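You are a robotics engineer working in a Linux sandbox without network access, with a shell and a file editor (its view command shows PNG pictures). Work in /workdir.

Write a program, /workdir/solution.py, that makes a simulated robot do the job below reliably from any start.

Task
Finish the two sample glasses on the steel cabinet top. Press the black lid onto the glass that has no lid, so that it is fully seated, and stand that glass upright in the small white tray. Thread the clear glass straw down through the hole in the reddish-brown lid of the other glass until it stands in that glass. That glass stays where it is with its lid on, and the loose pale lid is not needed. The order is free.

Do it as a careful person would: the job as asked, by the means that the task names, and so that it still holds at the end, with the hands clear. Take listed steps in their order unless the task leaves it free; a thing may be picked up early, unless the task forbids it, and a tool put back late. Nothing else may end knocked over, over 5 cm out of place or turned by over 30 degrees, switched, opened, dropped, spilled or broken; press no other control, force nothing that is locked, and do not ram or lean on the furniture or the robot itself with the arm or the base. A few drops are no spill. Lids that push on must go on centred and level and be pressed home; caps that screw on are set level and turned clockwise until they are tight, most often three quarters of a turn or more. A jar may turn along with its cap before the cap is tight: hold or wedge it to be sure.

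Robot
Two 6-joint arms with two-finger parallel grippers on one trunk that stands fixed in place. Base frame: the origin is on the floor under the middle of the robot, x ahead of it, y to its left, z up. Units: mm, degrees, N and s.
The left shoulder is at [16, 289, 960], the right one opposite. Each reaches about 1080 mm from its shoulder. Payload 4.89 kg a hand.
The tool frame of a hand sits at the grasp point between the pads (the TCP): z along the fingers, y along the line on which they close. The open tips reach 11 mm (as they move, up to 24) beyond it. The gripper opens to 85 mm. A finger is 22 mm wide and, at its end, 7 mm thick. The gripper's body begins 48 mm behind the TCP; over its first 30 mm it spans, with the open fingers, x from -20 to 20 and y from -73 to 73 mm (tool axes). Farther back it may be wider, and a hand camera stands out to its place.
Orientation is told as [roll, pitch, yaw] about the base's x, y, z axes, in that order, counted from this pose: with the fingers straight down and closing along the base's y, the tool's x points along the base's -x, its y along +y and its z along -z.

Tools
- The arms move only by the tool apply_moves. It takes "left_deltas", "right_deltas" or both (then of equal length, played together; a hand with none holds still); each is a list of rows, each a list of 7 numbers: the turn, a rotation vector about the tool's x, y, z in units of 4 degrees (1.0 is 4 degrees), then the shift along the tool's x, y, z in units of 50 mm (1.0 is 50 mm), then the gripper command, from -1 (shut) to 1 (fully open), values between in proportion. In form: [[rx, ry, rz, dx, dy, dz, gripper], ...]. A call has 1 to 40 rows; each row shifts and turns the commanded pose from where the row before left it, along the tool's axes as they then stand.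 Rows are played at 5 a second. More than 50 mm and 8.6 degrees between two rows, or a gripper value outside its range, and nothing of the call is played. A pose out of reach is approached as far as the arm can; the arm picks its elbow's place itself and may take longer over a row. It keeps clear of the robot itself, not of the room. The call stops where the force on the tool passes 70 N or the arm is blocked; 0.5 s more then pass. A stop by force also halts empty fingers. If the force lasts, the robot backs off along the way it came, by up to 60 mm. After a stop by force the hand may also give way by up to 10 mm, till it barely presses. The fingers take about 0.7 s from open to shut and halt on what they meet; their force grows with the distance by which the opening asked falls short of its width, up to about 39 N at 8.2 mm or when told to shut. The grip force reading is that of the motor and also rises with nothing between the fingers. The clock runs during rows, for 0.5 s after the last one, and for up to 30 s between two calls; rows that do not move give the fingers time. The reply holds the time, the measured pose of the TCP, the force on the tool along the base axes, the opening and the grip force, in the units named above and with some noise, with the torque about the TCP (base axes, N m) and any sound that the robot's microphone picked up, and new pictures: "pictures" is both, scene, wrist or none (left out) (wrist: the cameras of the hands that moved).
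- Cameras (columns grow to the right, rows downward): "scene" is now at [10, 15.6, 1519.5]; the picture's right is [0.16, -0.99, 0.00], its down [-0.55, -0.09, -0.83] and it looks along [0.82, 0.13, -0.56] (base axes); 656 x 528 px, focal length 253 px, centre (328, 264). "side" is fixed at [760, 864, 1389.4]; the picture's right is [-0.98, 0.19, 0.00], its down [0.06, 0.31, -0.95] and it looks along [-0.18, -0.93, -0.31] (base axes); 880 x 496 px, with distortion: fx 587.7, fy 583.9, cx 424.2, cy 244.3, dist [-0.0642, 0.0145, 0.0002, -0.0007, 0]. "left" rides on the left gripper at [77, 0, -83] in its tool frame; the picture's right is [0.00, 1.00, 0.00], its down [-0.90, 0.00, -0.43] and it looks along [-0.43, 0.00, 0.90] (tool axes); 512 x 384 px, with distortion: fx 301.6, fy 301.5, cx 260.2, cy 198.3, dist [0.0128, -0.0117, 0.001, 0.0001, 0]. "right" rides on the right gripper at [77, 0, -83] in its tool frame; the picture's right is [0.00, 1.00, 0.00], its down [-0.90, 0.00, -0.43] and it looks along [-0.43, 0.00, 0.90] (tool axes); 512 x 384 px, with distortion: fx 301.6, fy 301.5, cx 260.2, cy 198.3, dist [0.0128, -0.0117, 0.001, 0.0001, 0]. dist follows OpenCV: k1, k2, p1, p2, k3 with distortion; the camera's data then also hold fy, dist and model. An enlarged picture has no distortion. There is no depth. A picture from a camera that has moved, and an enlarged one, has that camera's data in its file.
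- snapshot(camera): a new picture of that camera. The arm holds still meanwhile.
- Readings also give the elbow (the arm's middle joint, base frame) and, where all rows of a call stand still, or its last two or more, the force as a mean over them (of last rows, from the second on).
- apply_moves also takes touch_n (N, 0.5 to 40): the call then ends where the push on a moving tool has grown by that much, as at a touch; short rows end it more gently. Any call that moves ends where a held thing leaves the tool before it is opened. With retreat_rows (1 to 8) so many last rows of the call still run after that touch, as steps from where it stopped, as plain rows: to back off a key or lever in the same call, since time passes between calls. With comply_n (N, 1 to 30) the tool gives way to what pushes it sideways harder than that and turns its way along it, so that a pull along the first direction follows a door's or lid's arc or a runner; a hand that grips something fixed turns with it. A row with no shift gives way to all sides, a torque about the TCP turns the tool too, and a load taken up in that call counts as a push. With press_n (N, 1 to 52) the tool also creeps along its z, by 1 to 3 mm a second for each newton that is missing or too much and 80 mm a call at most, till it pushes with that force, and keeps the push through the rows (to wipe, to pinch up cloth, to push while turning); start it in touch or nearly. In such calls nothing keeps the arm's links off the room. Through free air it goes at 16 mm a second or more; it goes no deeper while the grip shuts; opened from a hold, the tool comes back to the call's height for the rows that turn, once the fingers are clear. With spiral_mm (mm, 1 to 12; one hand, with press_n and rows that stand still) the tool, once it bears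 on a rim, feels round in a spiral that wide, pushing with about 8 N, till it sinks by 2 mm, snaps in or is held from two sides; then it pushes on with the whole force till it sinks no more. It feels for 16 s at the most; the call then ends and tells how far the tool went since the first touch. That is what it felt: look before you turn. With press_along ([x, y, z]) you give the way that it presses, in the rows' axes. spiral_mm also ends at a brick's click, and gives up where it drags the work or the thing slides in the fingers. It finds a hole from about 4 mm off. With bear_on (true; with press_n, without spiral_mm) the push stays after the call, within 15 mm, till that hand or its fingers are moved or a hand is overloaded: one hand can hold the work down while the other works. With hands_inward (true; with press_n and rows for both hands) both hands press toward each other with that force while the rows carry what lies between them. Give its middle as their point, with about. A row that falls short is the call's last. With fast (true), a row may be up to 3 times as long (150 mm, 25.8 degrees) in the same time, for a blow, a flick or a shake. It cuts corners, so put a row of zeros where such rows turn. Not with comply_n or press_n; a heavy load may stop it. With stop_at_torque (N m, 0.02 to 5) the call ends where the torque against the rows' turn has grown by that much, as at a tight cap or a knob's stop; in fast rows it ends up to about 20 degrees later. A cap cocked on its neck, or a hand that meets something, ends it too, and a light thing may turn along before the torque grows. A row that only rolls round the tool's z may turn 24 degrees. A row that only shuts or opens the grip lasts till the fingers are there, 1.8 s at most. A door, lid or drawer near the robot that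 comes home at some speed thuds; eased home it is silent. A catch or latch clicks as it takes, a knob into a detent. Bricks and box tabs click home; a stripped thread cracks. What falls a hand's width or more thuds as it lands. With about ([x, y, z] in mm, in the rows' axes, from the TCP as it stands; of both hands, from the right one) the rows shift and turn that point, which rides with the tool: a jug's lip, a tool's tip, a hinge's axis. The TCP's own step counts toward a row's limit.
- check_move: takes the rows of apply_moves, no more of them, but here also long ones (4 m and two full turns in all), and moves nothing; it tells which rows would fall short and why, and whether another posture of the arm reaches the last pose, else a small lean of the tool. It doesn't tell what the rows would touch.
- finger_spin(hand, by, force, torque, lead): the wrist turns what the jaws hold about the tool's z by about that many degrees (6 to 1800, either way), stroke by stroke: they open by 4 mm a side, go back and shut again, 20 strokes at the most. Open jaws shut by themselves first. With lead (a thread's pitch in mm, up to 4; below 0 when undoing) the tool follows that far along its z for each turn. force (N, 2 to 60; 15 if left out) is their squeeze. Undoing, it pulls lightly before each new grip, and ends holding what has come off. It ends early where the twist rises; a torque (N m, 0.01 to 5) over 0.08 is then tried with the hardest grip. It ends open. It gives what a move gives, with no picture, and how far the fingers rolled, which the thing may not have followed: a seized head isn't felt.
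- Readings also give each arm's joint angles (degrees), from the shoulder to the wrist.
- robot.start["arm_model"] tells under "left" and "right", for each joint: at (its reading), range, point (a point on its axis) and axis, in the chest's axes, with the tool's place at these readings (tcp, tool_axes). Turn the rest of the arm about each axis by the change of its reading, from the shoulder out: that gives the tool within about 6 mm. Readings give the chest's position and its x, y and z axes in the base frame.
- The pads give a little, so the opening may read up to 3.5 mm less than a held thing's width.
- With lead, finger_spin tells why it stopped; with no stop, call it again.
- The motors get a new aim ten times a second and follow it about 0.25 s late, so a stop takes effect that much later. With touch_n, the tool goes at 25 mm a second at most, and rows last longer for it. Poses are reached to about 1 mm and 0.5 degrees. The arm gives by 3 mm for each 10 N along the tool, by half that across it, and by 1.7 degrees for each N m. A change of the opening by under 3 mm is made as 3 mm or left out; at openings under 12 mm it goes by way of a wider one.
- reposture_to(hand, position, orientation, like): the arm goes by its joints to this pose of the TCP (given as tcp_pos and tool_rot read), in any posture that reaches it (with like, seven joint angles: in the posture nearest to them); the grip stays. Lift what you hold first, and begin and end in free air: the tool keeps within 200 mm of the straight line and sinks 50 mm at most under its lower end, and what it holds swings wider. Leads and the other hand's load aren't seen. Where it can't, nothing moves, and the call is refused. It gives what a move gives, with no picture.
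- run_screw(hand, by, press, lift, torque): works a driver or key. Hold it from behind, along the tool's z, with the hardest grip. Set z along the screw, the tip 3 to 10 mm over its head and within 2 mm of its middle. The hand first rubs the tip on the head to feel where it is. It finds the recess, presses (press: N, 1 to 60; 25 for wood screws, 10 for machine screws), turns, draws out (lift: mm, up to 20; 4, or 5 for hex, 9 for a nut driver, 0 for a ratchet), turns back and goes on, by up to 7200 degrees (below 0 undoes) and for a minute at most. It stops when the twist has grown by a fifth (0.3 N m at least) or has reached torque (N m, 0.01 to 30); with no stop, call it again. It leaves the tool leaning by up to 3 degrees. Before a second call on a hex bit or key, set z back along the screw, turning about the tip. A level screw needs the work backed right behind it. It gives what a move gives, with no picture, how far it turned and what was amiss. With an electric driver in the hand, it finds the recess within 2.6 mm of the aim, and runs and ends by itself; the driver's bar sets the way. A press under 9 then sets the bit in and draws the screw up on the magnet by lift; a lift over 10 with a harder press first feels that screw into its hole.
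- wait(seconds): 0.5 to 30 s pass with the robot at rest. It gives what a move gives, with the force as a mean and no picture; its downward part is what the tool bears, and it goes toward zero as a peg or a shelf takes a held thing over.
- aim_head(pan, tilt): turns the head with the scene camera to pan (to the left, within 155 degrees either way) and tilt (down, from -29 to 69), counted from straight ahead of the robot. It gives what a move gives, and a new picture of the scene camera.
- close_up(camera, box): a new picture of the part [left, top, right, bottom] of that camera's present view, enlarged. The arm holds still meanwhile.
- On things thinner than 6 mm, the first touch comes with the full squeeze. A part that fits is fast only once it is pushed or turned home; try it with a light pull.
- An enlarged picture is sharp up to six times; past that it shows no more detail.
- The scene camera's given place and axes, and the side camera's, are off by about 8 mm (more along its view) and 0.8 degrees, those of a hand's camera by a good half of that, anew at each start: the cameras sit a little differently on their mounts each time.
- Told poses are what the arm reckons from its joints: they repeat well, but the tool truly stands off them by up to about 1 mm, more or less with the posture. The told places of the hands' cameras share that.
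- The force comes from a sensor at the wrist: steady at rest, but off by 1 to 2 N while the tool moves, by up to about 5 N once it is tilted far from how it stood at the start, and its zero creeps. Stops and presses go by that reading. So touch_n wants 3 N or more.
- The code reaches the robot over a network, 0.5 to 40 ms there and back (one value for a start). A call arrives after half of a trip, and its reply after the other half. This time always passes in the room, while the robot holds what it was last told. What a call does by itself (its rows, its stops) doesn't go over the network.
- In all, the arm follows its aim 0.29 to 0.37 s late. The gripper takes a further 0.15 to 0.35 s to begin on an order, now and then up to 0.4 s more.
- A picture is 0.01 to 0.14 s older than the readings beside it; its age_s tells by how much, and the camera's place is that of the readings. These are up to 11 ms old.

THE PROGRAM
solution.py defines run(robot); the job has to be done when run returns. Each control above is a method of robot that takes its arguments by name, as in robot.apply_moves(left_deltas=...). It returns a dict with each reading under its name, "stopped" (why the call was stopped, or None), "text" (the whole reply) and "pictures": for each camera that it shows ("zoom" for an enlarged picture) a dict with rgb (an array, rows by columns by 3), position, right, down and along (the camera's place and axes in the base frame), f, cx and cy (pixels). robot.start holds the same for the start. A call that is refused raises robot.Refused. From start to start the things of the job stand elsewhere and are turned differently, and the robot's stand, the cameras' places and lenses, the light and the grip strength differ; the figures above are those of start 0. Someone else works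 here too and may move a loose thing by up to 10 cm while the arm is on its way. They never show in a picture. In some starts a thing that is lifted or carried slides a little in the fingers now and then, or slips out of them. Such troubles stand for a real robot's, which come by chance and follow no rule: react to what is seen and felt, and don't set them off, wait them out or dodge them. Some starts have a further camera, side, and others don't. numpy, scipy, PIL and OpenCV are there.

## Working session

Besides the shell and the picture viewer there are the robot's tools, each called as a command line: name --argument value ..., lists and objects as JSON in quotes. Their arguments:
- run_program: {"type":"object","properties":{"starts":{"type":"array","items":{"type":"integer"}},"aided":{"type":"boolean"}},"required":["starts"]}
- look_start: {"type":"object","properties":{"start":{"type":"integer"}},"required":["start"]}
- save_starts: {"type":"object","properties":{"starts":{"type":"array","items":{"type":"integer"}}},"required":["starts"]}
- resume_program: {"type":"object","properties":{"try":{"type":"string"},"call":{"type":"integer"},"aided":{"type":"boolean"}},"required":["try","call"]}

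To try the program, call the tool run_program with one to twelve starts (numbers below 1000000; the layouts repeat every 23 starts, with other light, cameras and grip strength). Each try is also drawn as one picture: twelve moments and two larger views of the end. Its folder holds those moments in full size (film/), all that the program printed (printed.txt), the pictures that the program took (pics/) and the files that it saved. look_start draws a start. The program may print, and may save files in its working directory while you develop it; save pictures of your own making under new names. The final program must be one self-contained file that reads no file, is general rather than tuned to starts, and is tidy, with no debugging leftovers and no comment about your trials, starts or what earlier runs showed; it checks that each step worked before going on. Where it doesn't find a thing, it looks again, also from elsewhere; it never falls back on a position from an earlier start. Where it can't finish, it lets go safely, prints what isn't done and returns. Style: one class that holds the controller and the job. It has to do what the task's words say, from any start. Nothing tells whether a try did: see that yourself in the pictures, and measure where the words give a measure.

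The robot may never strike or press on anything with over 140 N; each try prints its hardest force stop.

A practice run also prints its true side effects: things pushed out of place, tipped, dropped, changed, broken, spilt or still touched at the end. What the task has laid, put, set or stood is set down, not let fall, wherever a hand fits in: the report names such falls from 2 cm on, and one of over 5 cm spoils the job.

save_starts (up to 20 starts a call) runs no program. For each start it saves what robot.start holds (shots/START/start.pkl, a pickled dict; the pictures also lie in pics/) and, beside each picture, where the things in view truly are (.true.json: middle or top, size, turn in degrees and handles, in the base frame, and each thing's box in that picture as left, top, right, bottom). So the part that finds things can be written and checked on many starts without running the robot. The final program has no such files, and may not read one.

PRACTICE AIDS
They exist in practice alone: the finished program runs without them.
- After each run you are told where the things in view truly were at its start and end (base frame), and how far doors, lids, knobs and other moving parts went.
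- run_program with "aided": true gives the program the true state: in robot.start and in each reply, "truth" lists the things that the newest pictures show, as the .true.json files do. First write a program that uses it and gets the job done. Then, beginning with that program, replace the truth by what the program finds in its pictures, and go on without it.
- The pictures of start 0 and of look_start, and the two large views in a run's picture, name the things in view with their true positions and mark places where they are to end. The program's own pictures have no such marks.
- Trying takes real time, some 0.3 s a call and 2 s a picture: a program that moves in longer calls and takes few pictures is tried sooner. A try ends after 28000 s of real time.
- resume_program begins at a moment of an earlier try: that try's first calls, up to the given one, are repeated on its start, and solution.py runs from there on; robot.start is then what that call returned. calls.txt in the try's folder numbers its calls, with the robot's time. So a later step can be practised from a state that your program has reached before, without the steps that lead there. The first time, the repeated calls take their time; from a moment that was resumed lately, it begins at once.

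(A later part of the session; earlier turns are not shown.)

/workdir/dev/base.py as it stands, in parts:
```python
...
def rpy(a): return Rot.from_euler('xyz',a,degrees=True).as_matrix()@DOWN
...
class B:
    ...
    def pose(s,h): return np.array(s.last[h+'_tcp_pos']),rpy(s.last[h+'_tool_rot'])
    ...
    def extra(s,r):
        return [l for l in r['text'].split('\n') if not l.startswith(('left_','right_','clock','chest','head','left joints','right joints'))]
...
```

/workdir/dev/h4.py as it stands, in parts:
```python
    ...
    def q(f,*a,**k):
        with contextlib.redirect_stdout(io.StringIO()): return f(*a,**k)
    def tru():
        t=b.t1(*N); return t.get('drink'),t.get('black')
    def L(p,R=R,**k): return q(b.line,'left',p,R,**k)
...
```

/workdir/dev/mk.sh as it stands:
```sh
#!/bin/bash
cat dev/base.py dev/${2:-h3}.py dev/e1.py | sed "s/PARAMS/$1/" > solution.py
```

resume_program --try "runs/027_start8" --call 11 --aided true

```text
start 8: the program ran to its end; ended at 120 s after 128 calls; force stops 0; side effects: glass is still touched; black lid is still touched; picture: runs/089_start8/film.png
truly, at the start (base frame, mm): drinking glass middle [447.0, 127.0, 985.0], turned 84.0 degrees; white weighing tray top [595.0, 222.0, 913.0], turned 132.0 degrees; glass straw middle [682.0, -226.0, 915.0], turned -3.0 degrees; dark-lidded drinking glass middle [600.0, 50.0, 985.0], turned 148.0 degrees; dark bamboo lid middle [600.0, 50.0, 1058.0], turned 148.0 degrees; black plastic lid middle [460.0, -35.0, 927.0], turned -45.0 degrees
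truly, at the end (base frame, mm): drinking glass middle [444.0, 122.0, 986.0], turned 37.0 degrees; white weighing tray top [595.0, 222.0, 913.0], turned 132.0 degrees; glass straw middle [682.0, -226.0, 915.0], turned -3.0 degrees; dark-lidded drinking glass middle [600.0, 50.0, 985.0], turned 148.0 degrees; black plastic lid middle [446.0, 125.0, 1071.0], turned -97.0 degrees; dark bamboo lid middle [600.0, 50.0, 1058.0], turned 148.0 degrees; weighing tray middle [595.0, 222.0, 917.0], turned 132.0 degrees; top supply cabinet drawer middle [618.0, 89.0, 779.0], slid to 0.0 (shut 0.0, open 475.0); second supply cabinet drawer middle [618.0, 89.0, 635.0], slid to 0.0 (shut 0.0, open 475.0)
truly, parts that move: top supply cabinet drawer slides from 0 (shut) to 475 (open) mm: 0 at the start, 0 to 0 on the way, 0 at the end; second supply cabinet drawer slides from 0 (shut) to 475 (open) mm: 0 at the start, 0 to 0 on the way, 0 at the end
([448.0, 127.0, 985.0], 0, 84.0) ([446.0, 127.0, 1189.0], 0, -45.0)
touch 1059.0166120635192
(array([ 1.1, -1.4,  2.1]), array([-0.09, -0.2 ,  0.01])) 1058.7191607547807 (([448.0, 127.0, 985.0], 0, 84.0), ([447.0, 127.0, 1075.0], 2, 45.0))
SUCCESS -84
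```

```bash
cd /workdir; python3 dev/pl.py
```

```text
(no output)
```

View /tmp/p.png

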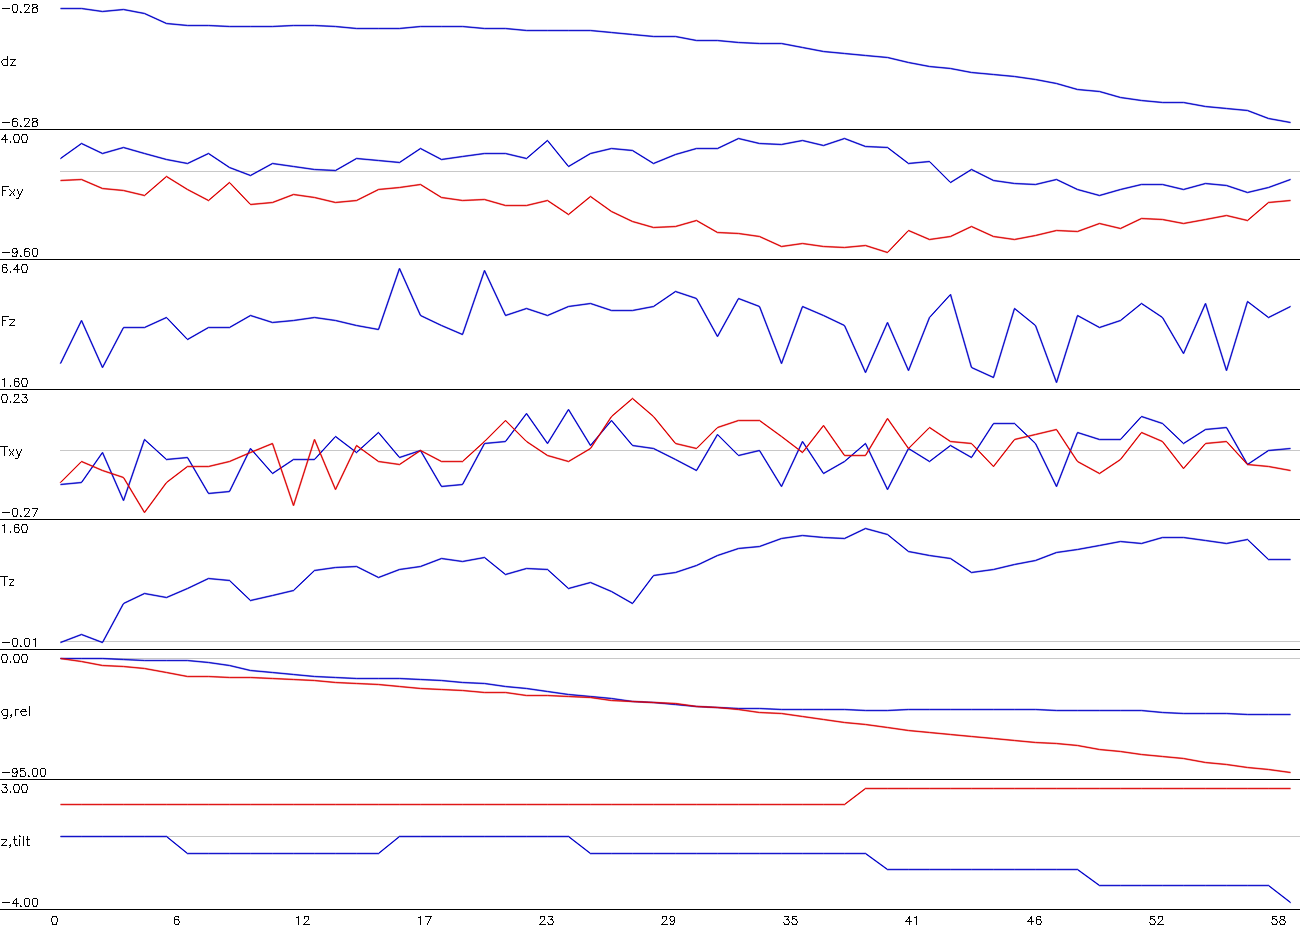

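```bash
cd /workdir; cat > dev/e1.py <<'EOF'
    AL,F0,W,EX,EY,Y0,Y1,PRE=PARAMS
    q(b.grip,'right',1); q(b.line,'right',G0+[0,-0.7,1020]+3*ax,RR); q(b.grip,'right',-1)
    g,l=tru(); c=np.array([g[0][0]-0.3+EX,g[0][1]+0.7+EY,0.])
    a=np.array([0,0,27.])
    def P(y,z,off,al=AL,**k):
        Rk=Rot.from_euler('z',y,degrees=True).as_matrix()@rpy([-al,0,0]); low=Rot.from_euler('z',y,degrees=True).apply([0,1,0])
        return L(c+[0,0,z]+off*low-Rk@a,Rk,about=a,**k)
    def zp(): p,Rk=b.pose('left'); return (p+Rk@a)[2]
    P(Y0,1066,-2.5); P(Y0,1050,-2.5,step=0.5,touch_n=3); z0=1059.
    z=zp()-1.5; P(Y0,z,-2.5); P(Y0,z,PRE,step=0.5)
    out=[]
    for y in np.arange(Y0-15,Y1,-15):
        z=z+0.8*(b.last['left_wrist_force'][2]+1.2-F0)/2.2
        r=P(y,z,PRE,turn=W); g,l=tru()
        out.append('%.1f/%d,%d T%.1f g%d r%d'%(zp()-z0,l[0][2]-1075,l[1],r['left_wrist_torque'][2],g[2],l[2]-g[2]))
        if l[0][2]<=1072: break
    print(*out,sep=' | ')
    y+=2; P(y,z,0,al=0,turn=1); out=[]
    for k in range(12):
        z-=4; r=P(y,z,0,al=0,step=2); g,l=tru(); out.append('%.1f/%d,%d F%.0f %s'%(zp()-z0,l[0][2]-1075,l[1],r['left_wrist_force'][2],''.join(b.extra(r))[:12]))
        if r['left_wrist_force'][2]>50 or r['stopped']: break
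    print(*out,sep=' | ')
EOF
dev/mk.sh "2,8,3,0,1.5,90,-170,1" h4
```

```text
(no output)
```

resume_program --try "runs/027_start8" --call 11 --aided true

```text
start 8: the program ran to its end; ended at 78 s after 55 calls; force stops 0; side effects: glass is still touched; black lid is still touched; picture: runs/090_start8/film.png
truly, at the start (base frame, mm): drinking glass middle [447.0, 127.0, 985.0], turned 84.0 degrees; white weighing tray top [595.0, 222.0, 913.0], turned 132.0 degrees; glass straw middle [682.0, -226.0, 915.0], turned -3.0 degrees; dark-lidded drinking glass middle [600.0, 50.0, 985.0], turned 148.0 degrees; dark bamboo lid middle [600.0, 50.0, 1058.0], turned 148.0 degrees; black plastic lid middle [460.0, -35.0, 927.0], turned -45.0 degrees
truly, at the end (base frame, mm): drinking glass middle [435.0, 122.0, 991.0], turned 74.0 degrees; white weighing tray top [595.0, 222.0, 913.0], turned 132.0 degrees; glass straw middle [682.0, -226.0, 915.0], turned -3.0 degrees; dark-lidded drinking glass middle [600.0, 50.0, 985.0], turned 148.0 degrees; black plastic lid middle [451.0, 175.0, 1077.0], turned -11.0 degrees; dark bamboo lid middle [600.0, 50.0, 1058.0], turned 148.0 degrees; weighing tray middle [595.0, 222.0, 917.0], turned 132.0 degrees; top supply cabinet drawer middle [618.0, 89.0, 779.0], slid to 0.0 (shut 0.0, open 475.0); second supply cabinet drawer middle [618.0, 89.0, 635.0], slid to 0.0 (shut 0.0, open 475.0)
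truly, parts that move: top supply cabinet drawer slides from 0 (shut) to 475 (open) mm: 0 at the start, 0 to 0 on the way, 0 at the end; second supply cabinet drawer slides from 0 (shut) to 475 (open) mm: 0 at the start, 0 to 0 on the way, 0 at the end
-0.7/0,2 T0.1 g84 r-53 | -1.0/0,2 T0.6 g77 r-59 | -1.0/0,2 T0.7 g69 r-62 | -1.4/-1,3 T1.4 g66 r-65 | -1.8/0,4 T1.5 g66 r-66 | -0.7/0,5 T1.1 g67 r-69 | 1.8/0,6 T1.3 g67 r-70 | 6.6/1,8 T1.2 g68 r-71 | 16.7/1,17 T0.4 g74 r-70 | 17.7/-2,27 T-0.0 g77 r-68 | 19.8/-1,29 T-0.0 g77 r-69 | 21.0/-2,33 T-0.0 g75 r-69 | 10.1/4,62 T-0.0 g73 r-74 | 8.3/4,62 T0.0 g73 r-74 | 7.8/5,63 T0.0 g73 r-74 | 6.5/5,64 T0.0 g72 r-74 | 6.5/6,63 T0.0 g73 r-86
6.1/5,64 F14  | 4.2/3,65 F18  | 3.5/3,64 F26  | 3.2/2,65 F34  | 3.1/2,65 F43  | 3.1/2,65 F52
```

```bash
cd /workdir; dev/mk.sh "3,8,3,1,-1.5,60,-170,1" h4
```

```text
(no output)
```

resume_program --try "runs/027_start8" --call 11 --aided true

```text
start 8: the program ran to its end; ended at 76 s after 63 calls; force stops 0; side effects: glass is still touched; black lid is still touched; picture: runs/091_start8/film.png
truly, at the start (base frame, mm): drinking glass middle [447.0, 127.0, 985.0], turned 84.0 degrees; white weighing tray top [595.0, 222.0, 913.0], turned 132.0 degrees; glass straw middle [682.0, -226.0, 915.0], turned -3.0 degrees; dark-lidded drinking glass middle [600.0, 50.0, 985.0], turned 148.0 degrees; dark bamboo lid middle [600.0, 50.0, 1058.0], turned 148.0 degrees; black plastic lid middle [460.0, -35.0, 927.0], turned -45.0 degrees
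truly, at the end (base frame, mm): drinking glass middle [450.0, 128.0, 985.0], turned -78.0 degrees; white weighing tray top [595.0, 222.0, 913.0], turned 132.0 degrees; glass straw middle [682.0, -226.0, 915.0], turned -3.0 degrees; dark-lidded drinking glass middle [600.0, 50.0, 985.0], turned 148.0 degrees; black plastic lid middle [450.0, 128.0, 1071.0], turned 178.0 degrees; dark bamboo lid middle [600.0, 50.0, 1058.0], turned 148.0 degrees; weighing tray middle [595.0, 222.0, 917.0], turned 132.0 degrees; top supply cabinet drawer middle [618.0, 89.0, 779.0], slid to 0.0 (shut 0.0, open 475.0); second supply cabinet drawer middle [618.0, 89.0, 635.0], slid to 0.0 (shut 0.0, open 475.0)
truly, parts that move: top supply cabinet drawer slides from 0 (shut) to 475 (open) mm: 0 at the start, 0 to 0 on the way, 0 at the end; second supply cabinet drawer slides from 0 (shut) to 475 (open) mm: 0 at the start, 0 to 0 on the way, 0 at the end
-0.6/0,3 T0.6 g75 r-74 | -1.0/0,3 T0.2 g68 r-81 | -1.5/-1,3 T1.1 g65 r-85 | -2.2/-1,3 T1.1 g57 r-90 | -2.1/-1,3 T1.1 g43 r-91 | -2.0/-1,4 T0.9 g29 r-92 | -1.7/0,4 T1.2 g16 r-93 | -1.7/0,4 T0.9 g2 r-94 | -1.6/0,4 T1.2 g-10 r-96 | -1.6/0,4 T1.0 g-23 r-98 | -1.6/0,4 T1.2 g-36 r-99 | -2.8/0,4 T1.1 g-39 r-101 | -2.8/0,3 T0.7 g-53 r-102 | -3.4/-1,3 T1.2 g-64 r-103 | -3.2/0,3 T0.7 g-78 r256
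-3.8/-1,2 F14  | -4.1/-1,1 F23  | -7.2/-1,1 F25  | -10.6/-2,1 F27  | -15.2/-2,1 F26  | -18.6/-2,1 F25  | -23.5/-2,1 F26  | -25.1/-3,1 F30  | -27.3/-3,1 F34  | -29.4/-3,1 F38  | -32.4/-4,1 F41  | -33.4/-4,1 F48
```

```bash
cd /workdir; python3 -c "
import pickle,json,numpy as np
for s in (0,5):
    d=pickle.load(open(f'shots/{s}/start.pkl','rb'))
    if s==0: print([k for k in d])
    for h in ('left','right'):
        m=d['arm_model'][h]
        print(h,json.dumps(m,default=lambda o:np.round(o,3).tolist()))
    print(d['chest position'],d['chest axes'])
"; python3 - <<'EOF'
import pickle,numpy as np
a=[]
for s in range(40):
    d=pickle.load(open(f'/workdir/shots/{s}/start.pkl','rb')); a.append(d['left_joint angles']+d['right_joint angles'])
a=np.array(a); print(a.min(0),a.max(0))
EOF
```

```text
['stopped', 'text', 'clock', 'left_tcp_pos', 'left_tool_rot', 'left_wrist_force', 'left_wrist_torque', 'left_grip_width', 'left_grip_force', 'left_joint angles', 'left_elbow', 'right_tcp_pos', 'right_tool_rot', 'right_wrist_force', 'right_wrist_torque', 'right_grip_width', 'right_grip_force', 'right_joint angles', 'right_elbow', 'chest position', 'chest axes', 'head pan, tilt', 'pictures', 'arm_model']
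left {"at": [18.68, -13.7, 0.0, 75.35, 61.53, 90.01, 18.7], "range": [[-170.0, 170.0], [-95.0, 112.0], [0.0, 0.0], [2.0, 164.0], [-66.0, 273.0], [-170.0, 170.0], [-175.0, 175.0]], "point": [[60.0, 420.0, 0.0], [15.8, 289.3, 0.0], [15.8, 289.3, 0.0], [-37.6, 445.6, 412.9], [289.2, 335.1, 599.1], [248.5, 214.8, 599.1], [343.1, 182.9, 498.9]], "axis": [[0.0, 0.0, -1.0], [0.3202, 0.9473, 0.0], [0.0, 0.0, 0.0], [0.3202, 0.9473, 0.0], [-0.3202, -0.9473, 0.0], [0.9473, -0.3202, -0.002], [0.0018, -0.0007, 1.0]], "slides": [false, false, false, false, false, false, false], "tcp": [342.8, 183.0, 356.8], "tool_axes": [[-1.0, -0.0004, 0.0018], [-0.0004, 1.0, 0.0007], [-0.0018, 0.0007, -1.0]]}
right {"at": [27.03, -5.47, 0.0, 71.91, 66.38, 89.97, 27.01], "range": [[-170.0, 170.0], [-95.0, 112.0], [0.0, 0.0], [2.0, 164.0], [-66.0, 273.0], [-170.0, 170.0], [-175.0, 175.0]], "point": [[60.0, -420.0, 0.0], [-2.7, -297.1, 0.0], [-2.7, -297.1, 0.0], [20.8, -432.2, 423.1], [340.8, -268.9, 579.7], [283.1, -155.7, 579.7], [372.1, -110.3, 479.6]], "axis": [[0.0, 0.0, 1.0], [-0.4544, 0.8908, 0.0], [0.0, 0.0, 0.0], [-0.4544, 0.8908, 0.0], [0.4544, -0.8908, 0.0], [-0.8908, -0.4544, 0.001], [-0.0012, 0.0, -1.0]], "slides": [false, false, false, false, false, false, false], "tcp": [371.9, -110.3, 337.6], "tool_axes": [[-1.0, -0.0002, 0.0012], [-0.0002, 1.0, 0.0], [-0.0012, 0.0, -1.0]]}
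[-0.0, 0.0, 960.1] [[1.0, 0.0, 0.0], [0.0, 1.0, 0.0], [0.0, 0.0, 1.0]]
left {"at": [-13.25, -17.73, 0.0, 88.79, 71.05, 89.99, -13.26], "range": [[-170.0, 170.0], [-95.0, 112.0], [0.0, 0.0], [2.0, 164.0], [-66.0, 273.0], [-170.0, 170.0], [-175.0, 175.0]], "point": [[60.0, 420.0, 0.0], [91.6, 285.7, 0.0], [91.6, 285.7, 0.0], [-64.4, 383.5, 404.8], [296.5, 468.5, 532.0], [325.6, 344.9, 532.0], [422.9, 367.8, 432.0]], "axis": [[0.0, 0.0, -1.0], [-0.2292, 0.9734, 0.0], [0.0, 0.0, 0.0], [-0.2292, 0.9734, 0.0], [0.2292, -0.9734, 0.0], [0.9734, 0.2292, -0.0001], [0.0, 0.0002, 1.0]], "slides": [false, false, false, false, false, false, false], "tcp": [422.9, 367.8, 290.0], "tool_axes": [[-1.0, 0.0001, 0.0], [0.0001, 1.0, -0.0002], [0.0, -0.0002, -1.0]]}
right {"at": [27.47, -3.91, 0.0, 67.7, 63.75, 89.97, 27.5], "range": [[-170.0, 170.0], [-95.0, 112.0], [0.0, 0.0], [2.0, 164.0], [-66.0, 273.0], [-170.0, 170.0], [-175.0, 175.0]], "point": [[60.0, -420.0, 0.0], [-3.6, -297.6, 0.0], [-3.6, -297.6, 0.0], [31.1, -427.1, 424.0], [343.2, -264.9, 597.1], [284.6, -152.2, 597.1], [373.2, -106.1, 497.0]], "axis": [[0.0, 0.0, 1.0], [-0.4612, 0.8873, 0.0], [0.0, 0.0, 0.0], [-0.4612, 0.8873, 0.0], [0.4612, -0.8873, 0.0], [-0.8873, -0.4612, 0.0008], [-0.0009, 0.0001, -1.0]], "slides": [false, false, false, false, false, false, false], "tcp": [373.1, -106.1, 355.0], "tool_axes": [[-1.0, 0.0005, 0.0009], [0.0005, 1.0, 0.0001], [-0.0009, 0.0001, -1.0]]}
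[0.0, 0.2, 960.1] [[1.0, 0.0, 0.0], [0.0, 1.0, 0.0], [0.0, 0.0, 1.0]]
[-13.3 -17.8   0.   67.9  56.9  89.7 -13.3  10.7 -15.2   0.   59.5  56.8
  89.8  10.7] [28.8 -2.8  0.  88.8 73.9 90.2 28.8 33.4  3.8  0.  83.8 74.1 90.3 33.4]
```

View /workdir/runs/091_start8/film.png

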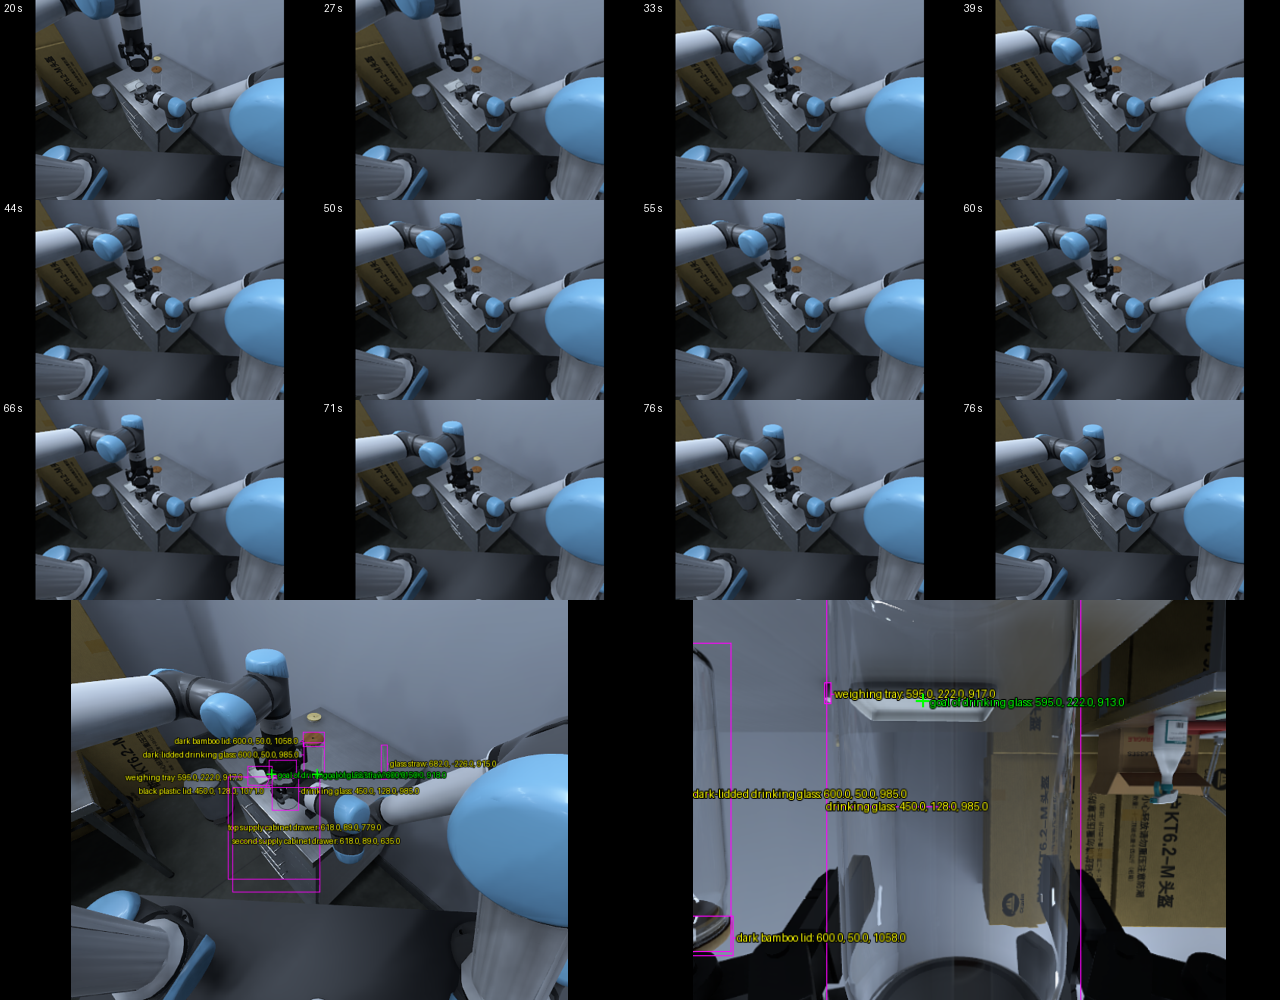

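```bash
cd /workdir; ls; ls dev; cat dev/base.py; cat dev/h4.py; cat dev/e1.py; cat dev/mk.sh; cat dev/top.py; cat dev/summ.py
```

```text
dev
pics
runs
shots
solution.py
start0
base.py
e1.py
h1.py
h2.py
h3.py
h4.py
m.png
mk.sh
mont.py
pl.py
summ.py
top.py
import numpy as np, cv2, pickle, time
from scipy.spatial.transform import Rotation as Rot
np.set_printoptions(precision=2,suppress=True,linewidth=160)
DOWN=np.diag([-1.,1,-1])
def rpy(a): return Rot.from_euler('xyz',a,degrees=True).as_matrix()@DOWN
def proj(p,P):
    d=np.asarray(P,float)-p['position']; x=d@p['right']; y=d@p['down']; z=d@p['along']
    x=x/z;y=y/z
    if 'dist' in p and p['dist'] is not None:
        k1,k2,p1,p2,k3=p['dist']; r=x*x+y*y; g=1+k1*r+k2*r*r+k3*r**3
        x,y=x*g+2*p1*x*y+p2*(r+2*x*x),y*g+p1*(r+2*y*y)+2*p2*x*y
    return np.stack([p['f']*x+p['cx'],p.get('fy',p['f'])*y+p['cy']],-1)
class B:
    def __init__(s,robot):
        s.r=robot; s.last=robot.start; s.g={'left':1.,'right':1.}; s.log=[]; s.pics=dict(robot.start['pictures'])
        s.truth={t['name']:t for t in robot.start.get('truth',[])} if not isinstance(robot.start.get('truth'),dict) else robot.start['truth']
    def call(s,name,**k):
        t=time.time(); r=getattr(s.r,name)(**k)
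        if 'left_tcp_pos' in r: s.last=r
        s.log.append((name,k,r)); s.dt=time.time()-t
        s.pics.update(r.get('pictures') or {})
        return r
    def pose(s,h): return np.array(s.last[h+'_tcp_pos']),rpy(s.last[h+'_tool_rot'])
    def rows(s,h,p,R,g=None,step=40,turn=7):
        p0,R0=s.pose(h); p=np.array(p,float)
        if g is not None: s.g[h]=g
        rv=Rot.from_matrix(R0.T@R).as_rotvec()
        n=int(max(1,np.ceil(np.linalg.norm(p-p0)/step),np.ceil(np.degrees(np.linalg.norm(rv))/turn)))
        out=[]
        for i in range(n):
            Ri=R0@Rot.from_rotvec(rv*i/n).as_matrix()
            out.append([*(np.degrees(rv)/n/4),*(Ri.T@(p-p0)/n/50),s.g[h]])
        return [[float(x) for x in r] for r in out]
    def go(s,h,p,R,g=None,step=40,turn=7,**k):
        rows=s.rows(h,p,R,g,step,turn)
        for i in range(0,len(rows),40):
            r=s.call('apply_moves',**{h+'_deltas':rows[i:i+40]},**k)
            if r['stopped']: break
        p1,R1=s.pose(h)
        print(h,'go',np.array(p,float),'err',p1-p,round(np.degrees(Rot.from_matrix(R1.T@R).magnitude()),2),'F',r[h+'_wrist_force'],'w',r[h+'_grip_width'],r[h+'_grip_force'],'stop',r['stopped'],'t',r['clock'],round(s.dt,1))
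        return r
    def grip(s,h,g):
        s.g[h]=g
        r=s.call('apply_moves',**{h+'_deltas':[[0,0,0,0,0,0,g]]*3})
        print(h,'grip',g,r[h+'_grip_width'],r[h+'_grip_force'],r[h+'_wrist_force'])
        return r
    def zoom(s,cam,P,rad,fresh=True):
        p=s.call('snapshot',camera=cam)['pictures'][cam] if fresh else s.pics[cam]
        c=proj(p,P); r=rad*p['f']/((np.array(P)-p['position'])@p['along'])
        H,W=p['rgb'].shape[:2]
        box=[max(0,c[0]-r*W/H),max(0,c[1]-r),min(W,c[0]+r*W/H),min(H,c[1]+r)]
        r=s.call('close_up',camera=cam,box=[int(b) for b in box]); z=r['pictures']['zoom']
        print('zoom',cam,np.array(box),z['rgb'].shape,z['f'],z['cx'],z['cy'],round(s.dt,1))
        return z
    def save(s): pickle.dump((s.r.start,s.log),open('log.pkl','wb'))
    def tr(s,*names):
        r=s.call('snapshot',camera='side')
        for t in r.get('truth',[]):
            if t['name'] in names: print('   TRUE',t['name'],t.get('centre'),'tilt',t.get('tilt'),'yaw',t.get('yaw'),t.get('foot_top_z'))
    def still(s,h,n=3,**k):
        r=s.call('apply_moves',**{h+'_deltas':[[0,0,0,0,0,0,s.g[h]]]*n},**k)
        print(h,'still',k,r[h+'_tcp_pos'],r[h+'_tool_rot'],'F',r[h+'_wrist_force'],r[h+'_wrist_torque'],'w',r[h+'_grip_width'],r[h+'_grip_force'],'stop',r['stopped'],'t',r['clock'],s.extra(r))
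        return r
    def extra(s,r):
        return [l for l in r['text'].split('\n') if not l.startswith(('left_','right_','clock','chest','head','left joints','right joints'))]
    def fine(s,h,p,R,tol=0.25,n=6):
        p=np.array(p,float)
        for i in range(n):
            rows=s.rows(h,p,R); r=s.call('apply_moves',**{h+'_deltas':rows})
            p1,R1=s.pose(h); e=np.degrees(Rot.from_matrix(R1.T@R).magnitude())
            print('  fine',p1-p,round(e,2))
            if np.linalg.norm((p1-p)[:2])<tol and e<0.3: break
class C(B):
    """tracks the commanded pose"""
    def __init__(s,robot):
        super().__init__(robot); s.cmd={h:B.pose(s,h) for h in ('left','right')}
    def sync(s,h): s.cmd[h]=B.pose(s,h)
    def path(s,h,poses,**k):
        p0,R0=s.cmd[h]; rows=[]
        for p,R in poses:
            rv=Rot.from_matrix(R0.T@R).as_rotvec()
            rows.append([float(x) for x in [*(np.degrees(rv)/4),*(R0.T@(p-p0)/50),s.g[h]]]); p0,R0=np.array(p,float),R
        r=s.call('apply_moves',**{h+'_deltas':rows},**k); s.cmd[h]=(p0,R0)
        p1,R1=s.pose(h)
        print(h,'path',p1,'err',p1-p0,round(np.degrees(Rot.from_matrix(R1.T@R0).magnitude()),2),'F',r[h+'_wrist_force'],r[h+'_wrist_torque'],'w',r[h+'_grip_width'],'stop',(r['stopped'] or '')[:60],'t',r['clock'])
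        if r['stopped']: s.sync(h)
        return r
    def line(s,h,p,R,step=40,turn=7,about=np.zeros(3),**k):
        p0,R0=s.cmd[h]; p=np.array(p,float)
        rv=Rot.from_matrix(R0.T@R).as_rotvec()
        n=int(max(1,np.ceil(np.linalg.norm(p-p0)/step),np.ceil(np.degrees(np.linalg.norm(rv))/turn)))
        a0,a1=p0+R0@about,p+R@about
        poses=[]
        for i in range(1,n+1):
            Ri=R0@Rot.from_rotvec(rv*i/n).as_matrix(); poses.append((a0+(a1-a0)*i/n-Ri@about,Ri))
        for i in range(0,n,40):
            r=s.path(h,poses[i:i+40],**k)
            if r['stopped']: break
        return r
    def t1(s,*names):
        r=s.call('snapshot',camera='left')
        return {t['name'][:5]:(t.get('centre'),t.get('tilt'),t.get('yaw')) for t in r.get('truth',[]) if t['name'] in names}
import io,contextlib
def run(robot):
    b=C(robot); b.g={'left':-1,'right':-1}
    R=rpy([0,0,0]); RR=rpy([0,-70,45]); ax=RR[:,2]
    N=('black plastic lid','drinking glass')
    def q(f,*a,**k):
        with contextlib.redirect_stdout(io.StringIO()): return f(*a,**k)
    def tru():
        t=b.t1(*N); return t.get('drink'),t.get('black')
    def L(p,R=R,**k): return q(b.line,'left',p,R,**k)
    def FT():
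        r=q(b.still,'left',2); return np.array(r['left_wrist_force']),np.array(r['left_wrist_torque'])
    G0=np.array([447.5,127.7,0.]); SP=np.array([470,270.,0])
    b.cmd['left']=(np.array([447,128,1200.]),R); b.cmd['right']=(G0+[0,-0.7,1020]-5*ax,RR)
    def reset():
        b.sync('left'); p,Rk=b.pose('left')
        for a in (-5,5,0): L(p+[0,0,5],Rk@Rot.from_rotvec([np.radians(a),0,0]).as_matrix(),step=2,turn=3)
        L(p+[0,0,40],Rk,step=5); L(G0+[0,0,1180]); q(b.grip,'right',0.9); q(b.grip,'right',-1)
        L([560,260,1180]); L([595,222,1000]); L([595,222,915],step=8,touch_n=4); q(b.grip,'left',1)
        l=tru()[1][0]; L([l[0],l[1]+1,942]); q(b.grip,'left',-1); L([595,222,1180]); L(G0+[0,0,1180])
    def centre(dx,dy):
        g,l=tru(); tgt=np.array([g[0][0],g[0][1]+1,0.])
        L(tgt+[0,0,1100]); acc=np.zeros(2)
        offs=[(0,0),(.5,.5),(.25,.75),(.75,.25)]
        for o in offs:
            L(tgt+[o[0],o[1],1100]); g,l=tru(); acc+=np.array(l[0][:2])-b.pose('left')[0][:2]
        return acc/4,g
    AL,F0,W,EX,EY,Y0,Y1,PRE=PARAMS
    q(b.grip,'right',1); q(b.line,'right',G0+[0,-0.7,1020]+3*ax,RR); q(b.grip,'right',-1)
    g,l=tru(); c=np.array([g[0][0]-0.3+EX,g[0][1]+0.7+EY,0.])
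    a=np.array([0,0,27.])
    def P(y,z,off,al=AL,**k):
        Rk=Rot.from_euler('z',y,degrees=True).as_matrix()@rpy([-al,0,0]); low=Rot.from_euler('z',y,degrees=True).apply([0,1,0])
        return L(c+[0,0,z]+off*low-Rk@a,Rk,about=a,**k)
    def zp(): p,Rk=b.pose('left'); return (p+Rk@a)[2]
    P(Y0,1066,-2.5); P(Y0,1050,-2.5,step=0.5,touch_n=3); z0=1059.
    z=zp()-1.5; P(Y0,z,-2.5); P(Y0,z,PRE,step=0.5)
    out=[]
    for y in np.arange(Y0-15,Y1,-15):
        z=z+0.8*(b.last['left_wrist_force'][2]+1.2-F0)/2.2
        r=P(y,z,PRE,turn=W); g,l=tru()
        out.append('%.1f/%d,%d T%.1f g%d r%d'%(zp()-z0,l[0][2]-1075,l[1],r['left_wrist_torque'][2],g[2],l[2]-g[2]))
        if l[0][2]<=1072: break
    print(*out,sep=' | ')
    y+=2; P(y,z,0,al=0,turn=1); out=[]
    for k in range(12):
        z-=4; r=P(y,z,0,al=0,step=2); g,l=tru(); out.append('%.1f/%d,%d F%.0f %s'%(zp()-z0,l[0][2]-1075,l[1],r['left_wrist_force'][2],''.join(b.extra(r))[:12]))
        if r['left_wrist_force'][2]>50 or r['stopped']: break
    print(*out,sep=' | ')
#!/bin/bash
cat dev/base.py dev/${2:-h3}.py dev/e1.py | sed "s/PARAMS/$1/" > solution.py
import pickle,numpy as np,cv2,sys
sys.path.insert(0,'dev')
from mont import mont
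def proj(p,P):
    d=P-p['position']; x=d@p['right']; y=d@p['down']; z=d@p['along']
    x=x/z;y=y/z
    if 'dist' in p:
        k1,k2,p1,p2,k3=p['dist']; r=x*x+y*y; g=1+k1*r+k2*r*r+k3*r**3
        x,y=x*g+2*p1*x*y+p2*(r+2*x*x),y*g+p1*(r+2*y*y)+2*p2*x*y
    return np.stack([p['f']*x+p['cx'],p.get('fy',p['f'])*y+p['cy']],-1)
def ortho(p,z=911,res=2):
    X,Y=np.meshgrid(np.arange(1200,150,-res),np.arange(550,-550,-res),indexing='ij')
    uv=proj(p,np.stack([X,Y,0*X+z],-1).astype(float)).astype(np.float32)
    im=cv2.remap(p['rgb'][...,::-1].copy(),uv[...,0]-.5,uv[...,1]-.5,cv2.INTER_LINEAR)
    for x in range(200,1200,100): cv2.line(im,(0,(1200-x)//res),(12,(1200-x)//res),(0,255,0)); cv2.putText(im,str(x),(14,(1200-x)//res+4),0,0.35,(0,255,0))
    for y in range(-500,550,100): cv2.line(im,((550-y)//res,0),((550-y)//res,12),(0,255,0));cv2.putText(im,str(y),((550-y)//res-10,24),0,0.35,(0,255,0))
    return im
if __name__=='__main__':
    ims=[]
    for s in [0,7,18]:
        d=pickle.load(open(f'shots/{s}/start.pkl','rb'))
        for c in ['scene','left','right']: ims.append(ortho(d['pictures'][c]))
    cv2.imwrite('/tmp/m1.png',mont(ims,3))
import json,glob,pickle,numpy as np
for s in range(40):
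    th={}
    for f in glob.glob(f'shots/{s}/pics/*.true.json'):
        for t in json.load(open(f))['things']: th[t['name']]=t
    d=pickle.load(open(f'shots/{s}/start.pkl','rb'))
    def c(n):
        t=th.get(n)
        if not t: return None
        return [int(x) for x in (t.get('centre') or t.get('top'))]+[int(t['yaw'])]
    print(s,'G',c('drinking glass'),'T',c('white weighing tray'),'S',c('glass straw'),'G2',c('dark-lidded drinking glass'),'L',c('black plastic lid'), list(d['pictures'].keys())[-1], [n for n in th if n not in('drinking glass','white weighing tray','glass straw','dark-lidded drinking glass','black plastic lid','dark bamboo lid')])
    print('    ',[ (th[n]['size']) for n in th if True], d['left_tcp_pos'],d['right_tcp_pos'],d['left_tool_rot'],d['head pan, tilt'],d['chest position'])
```

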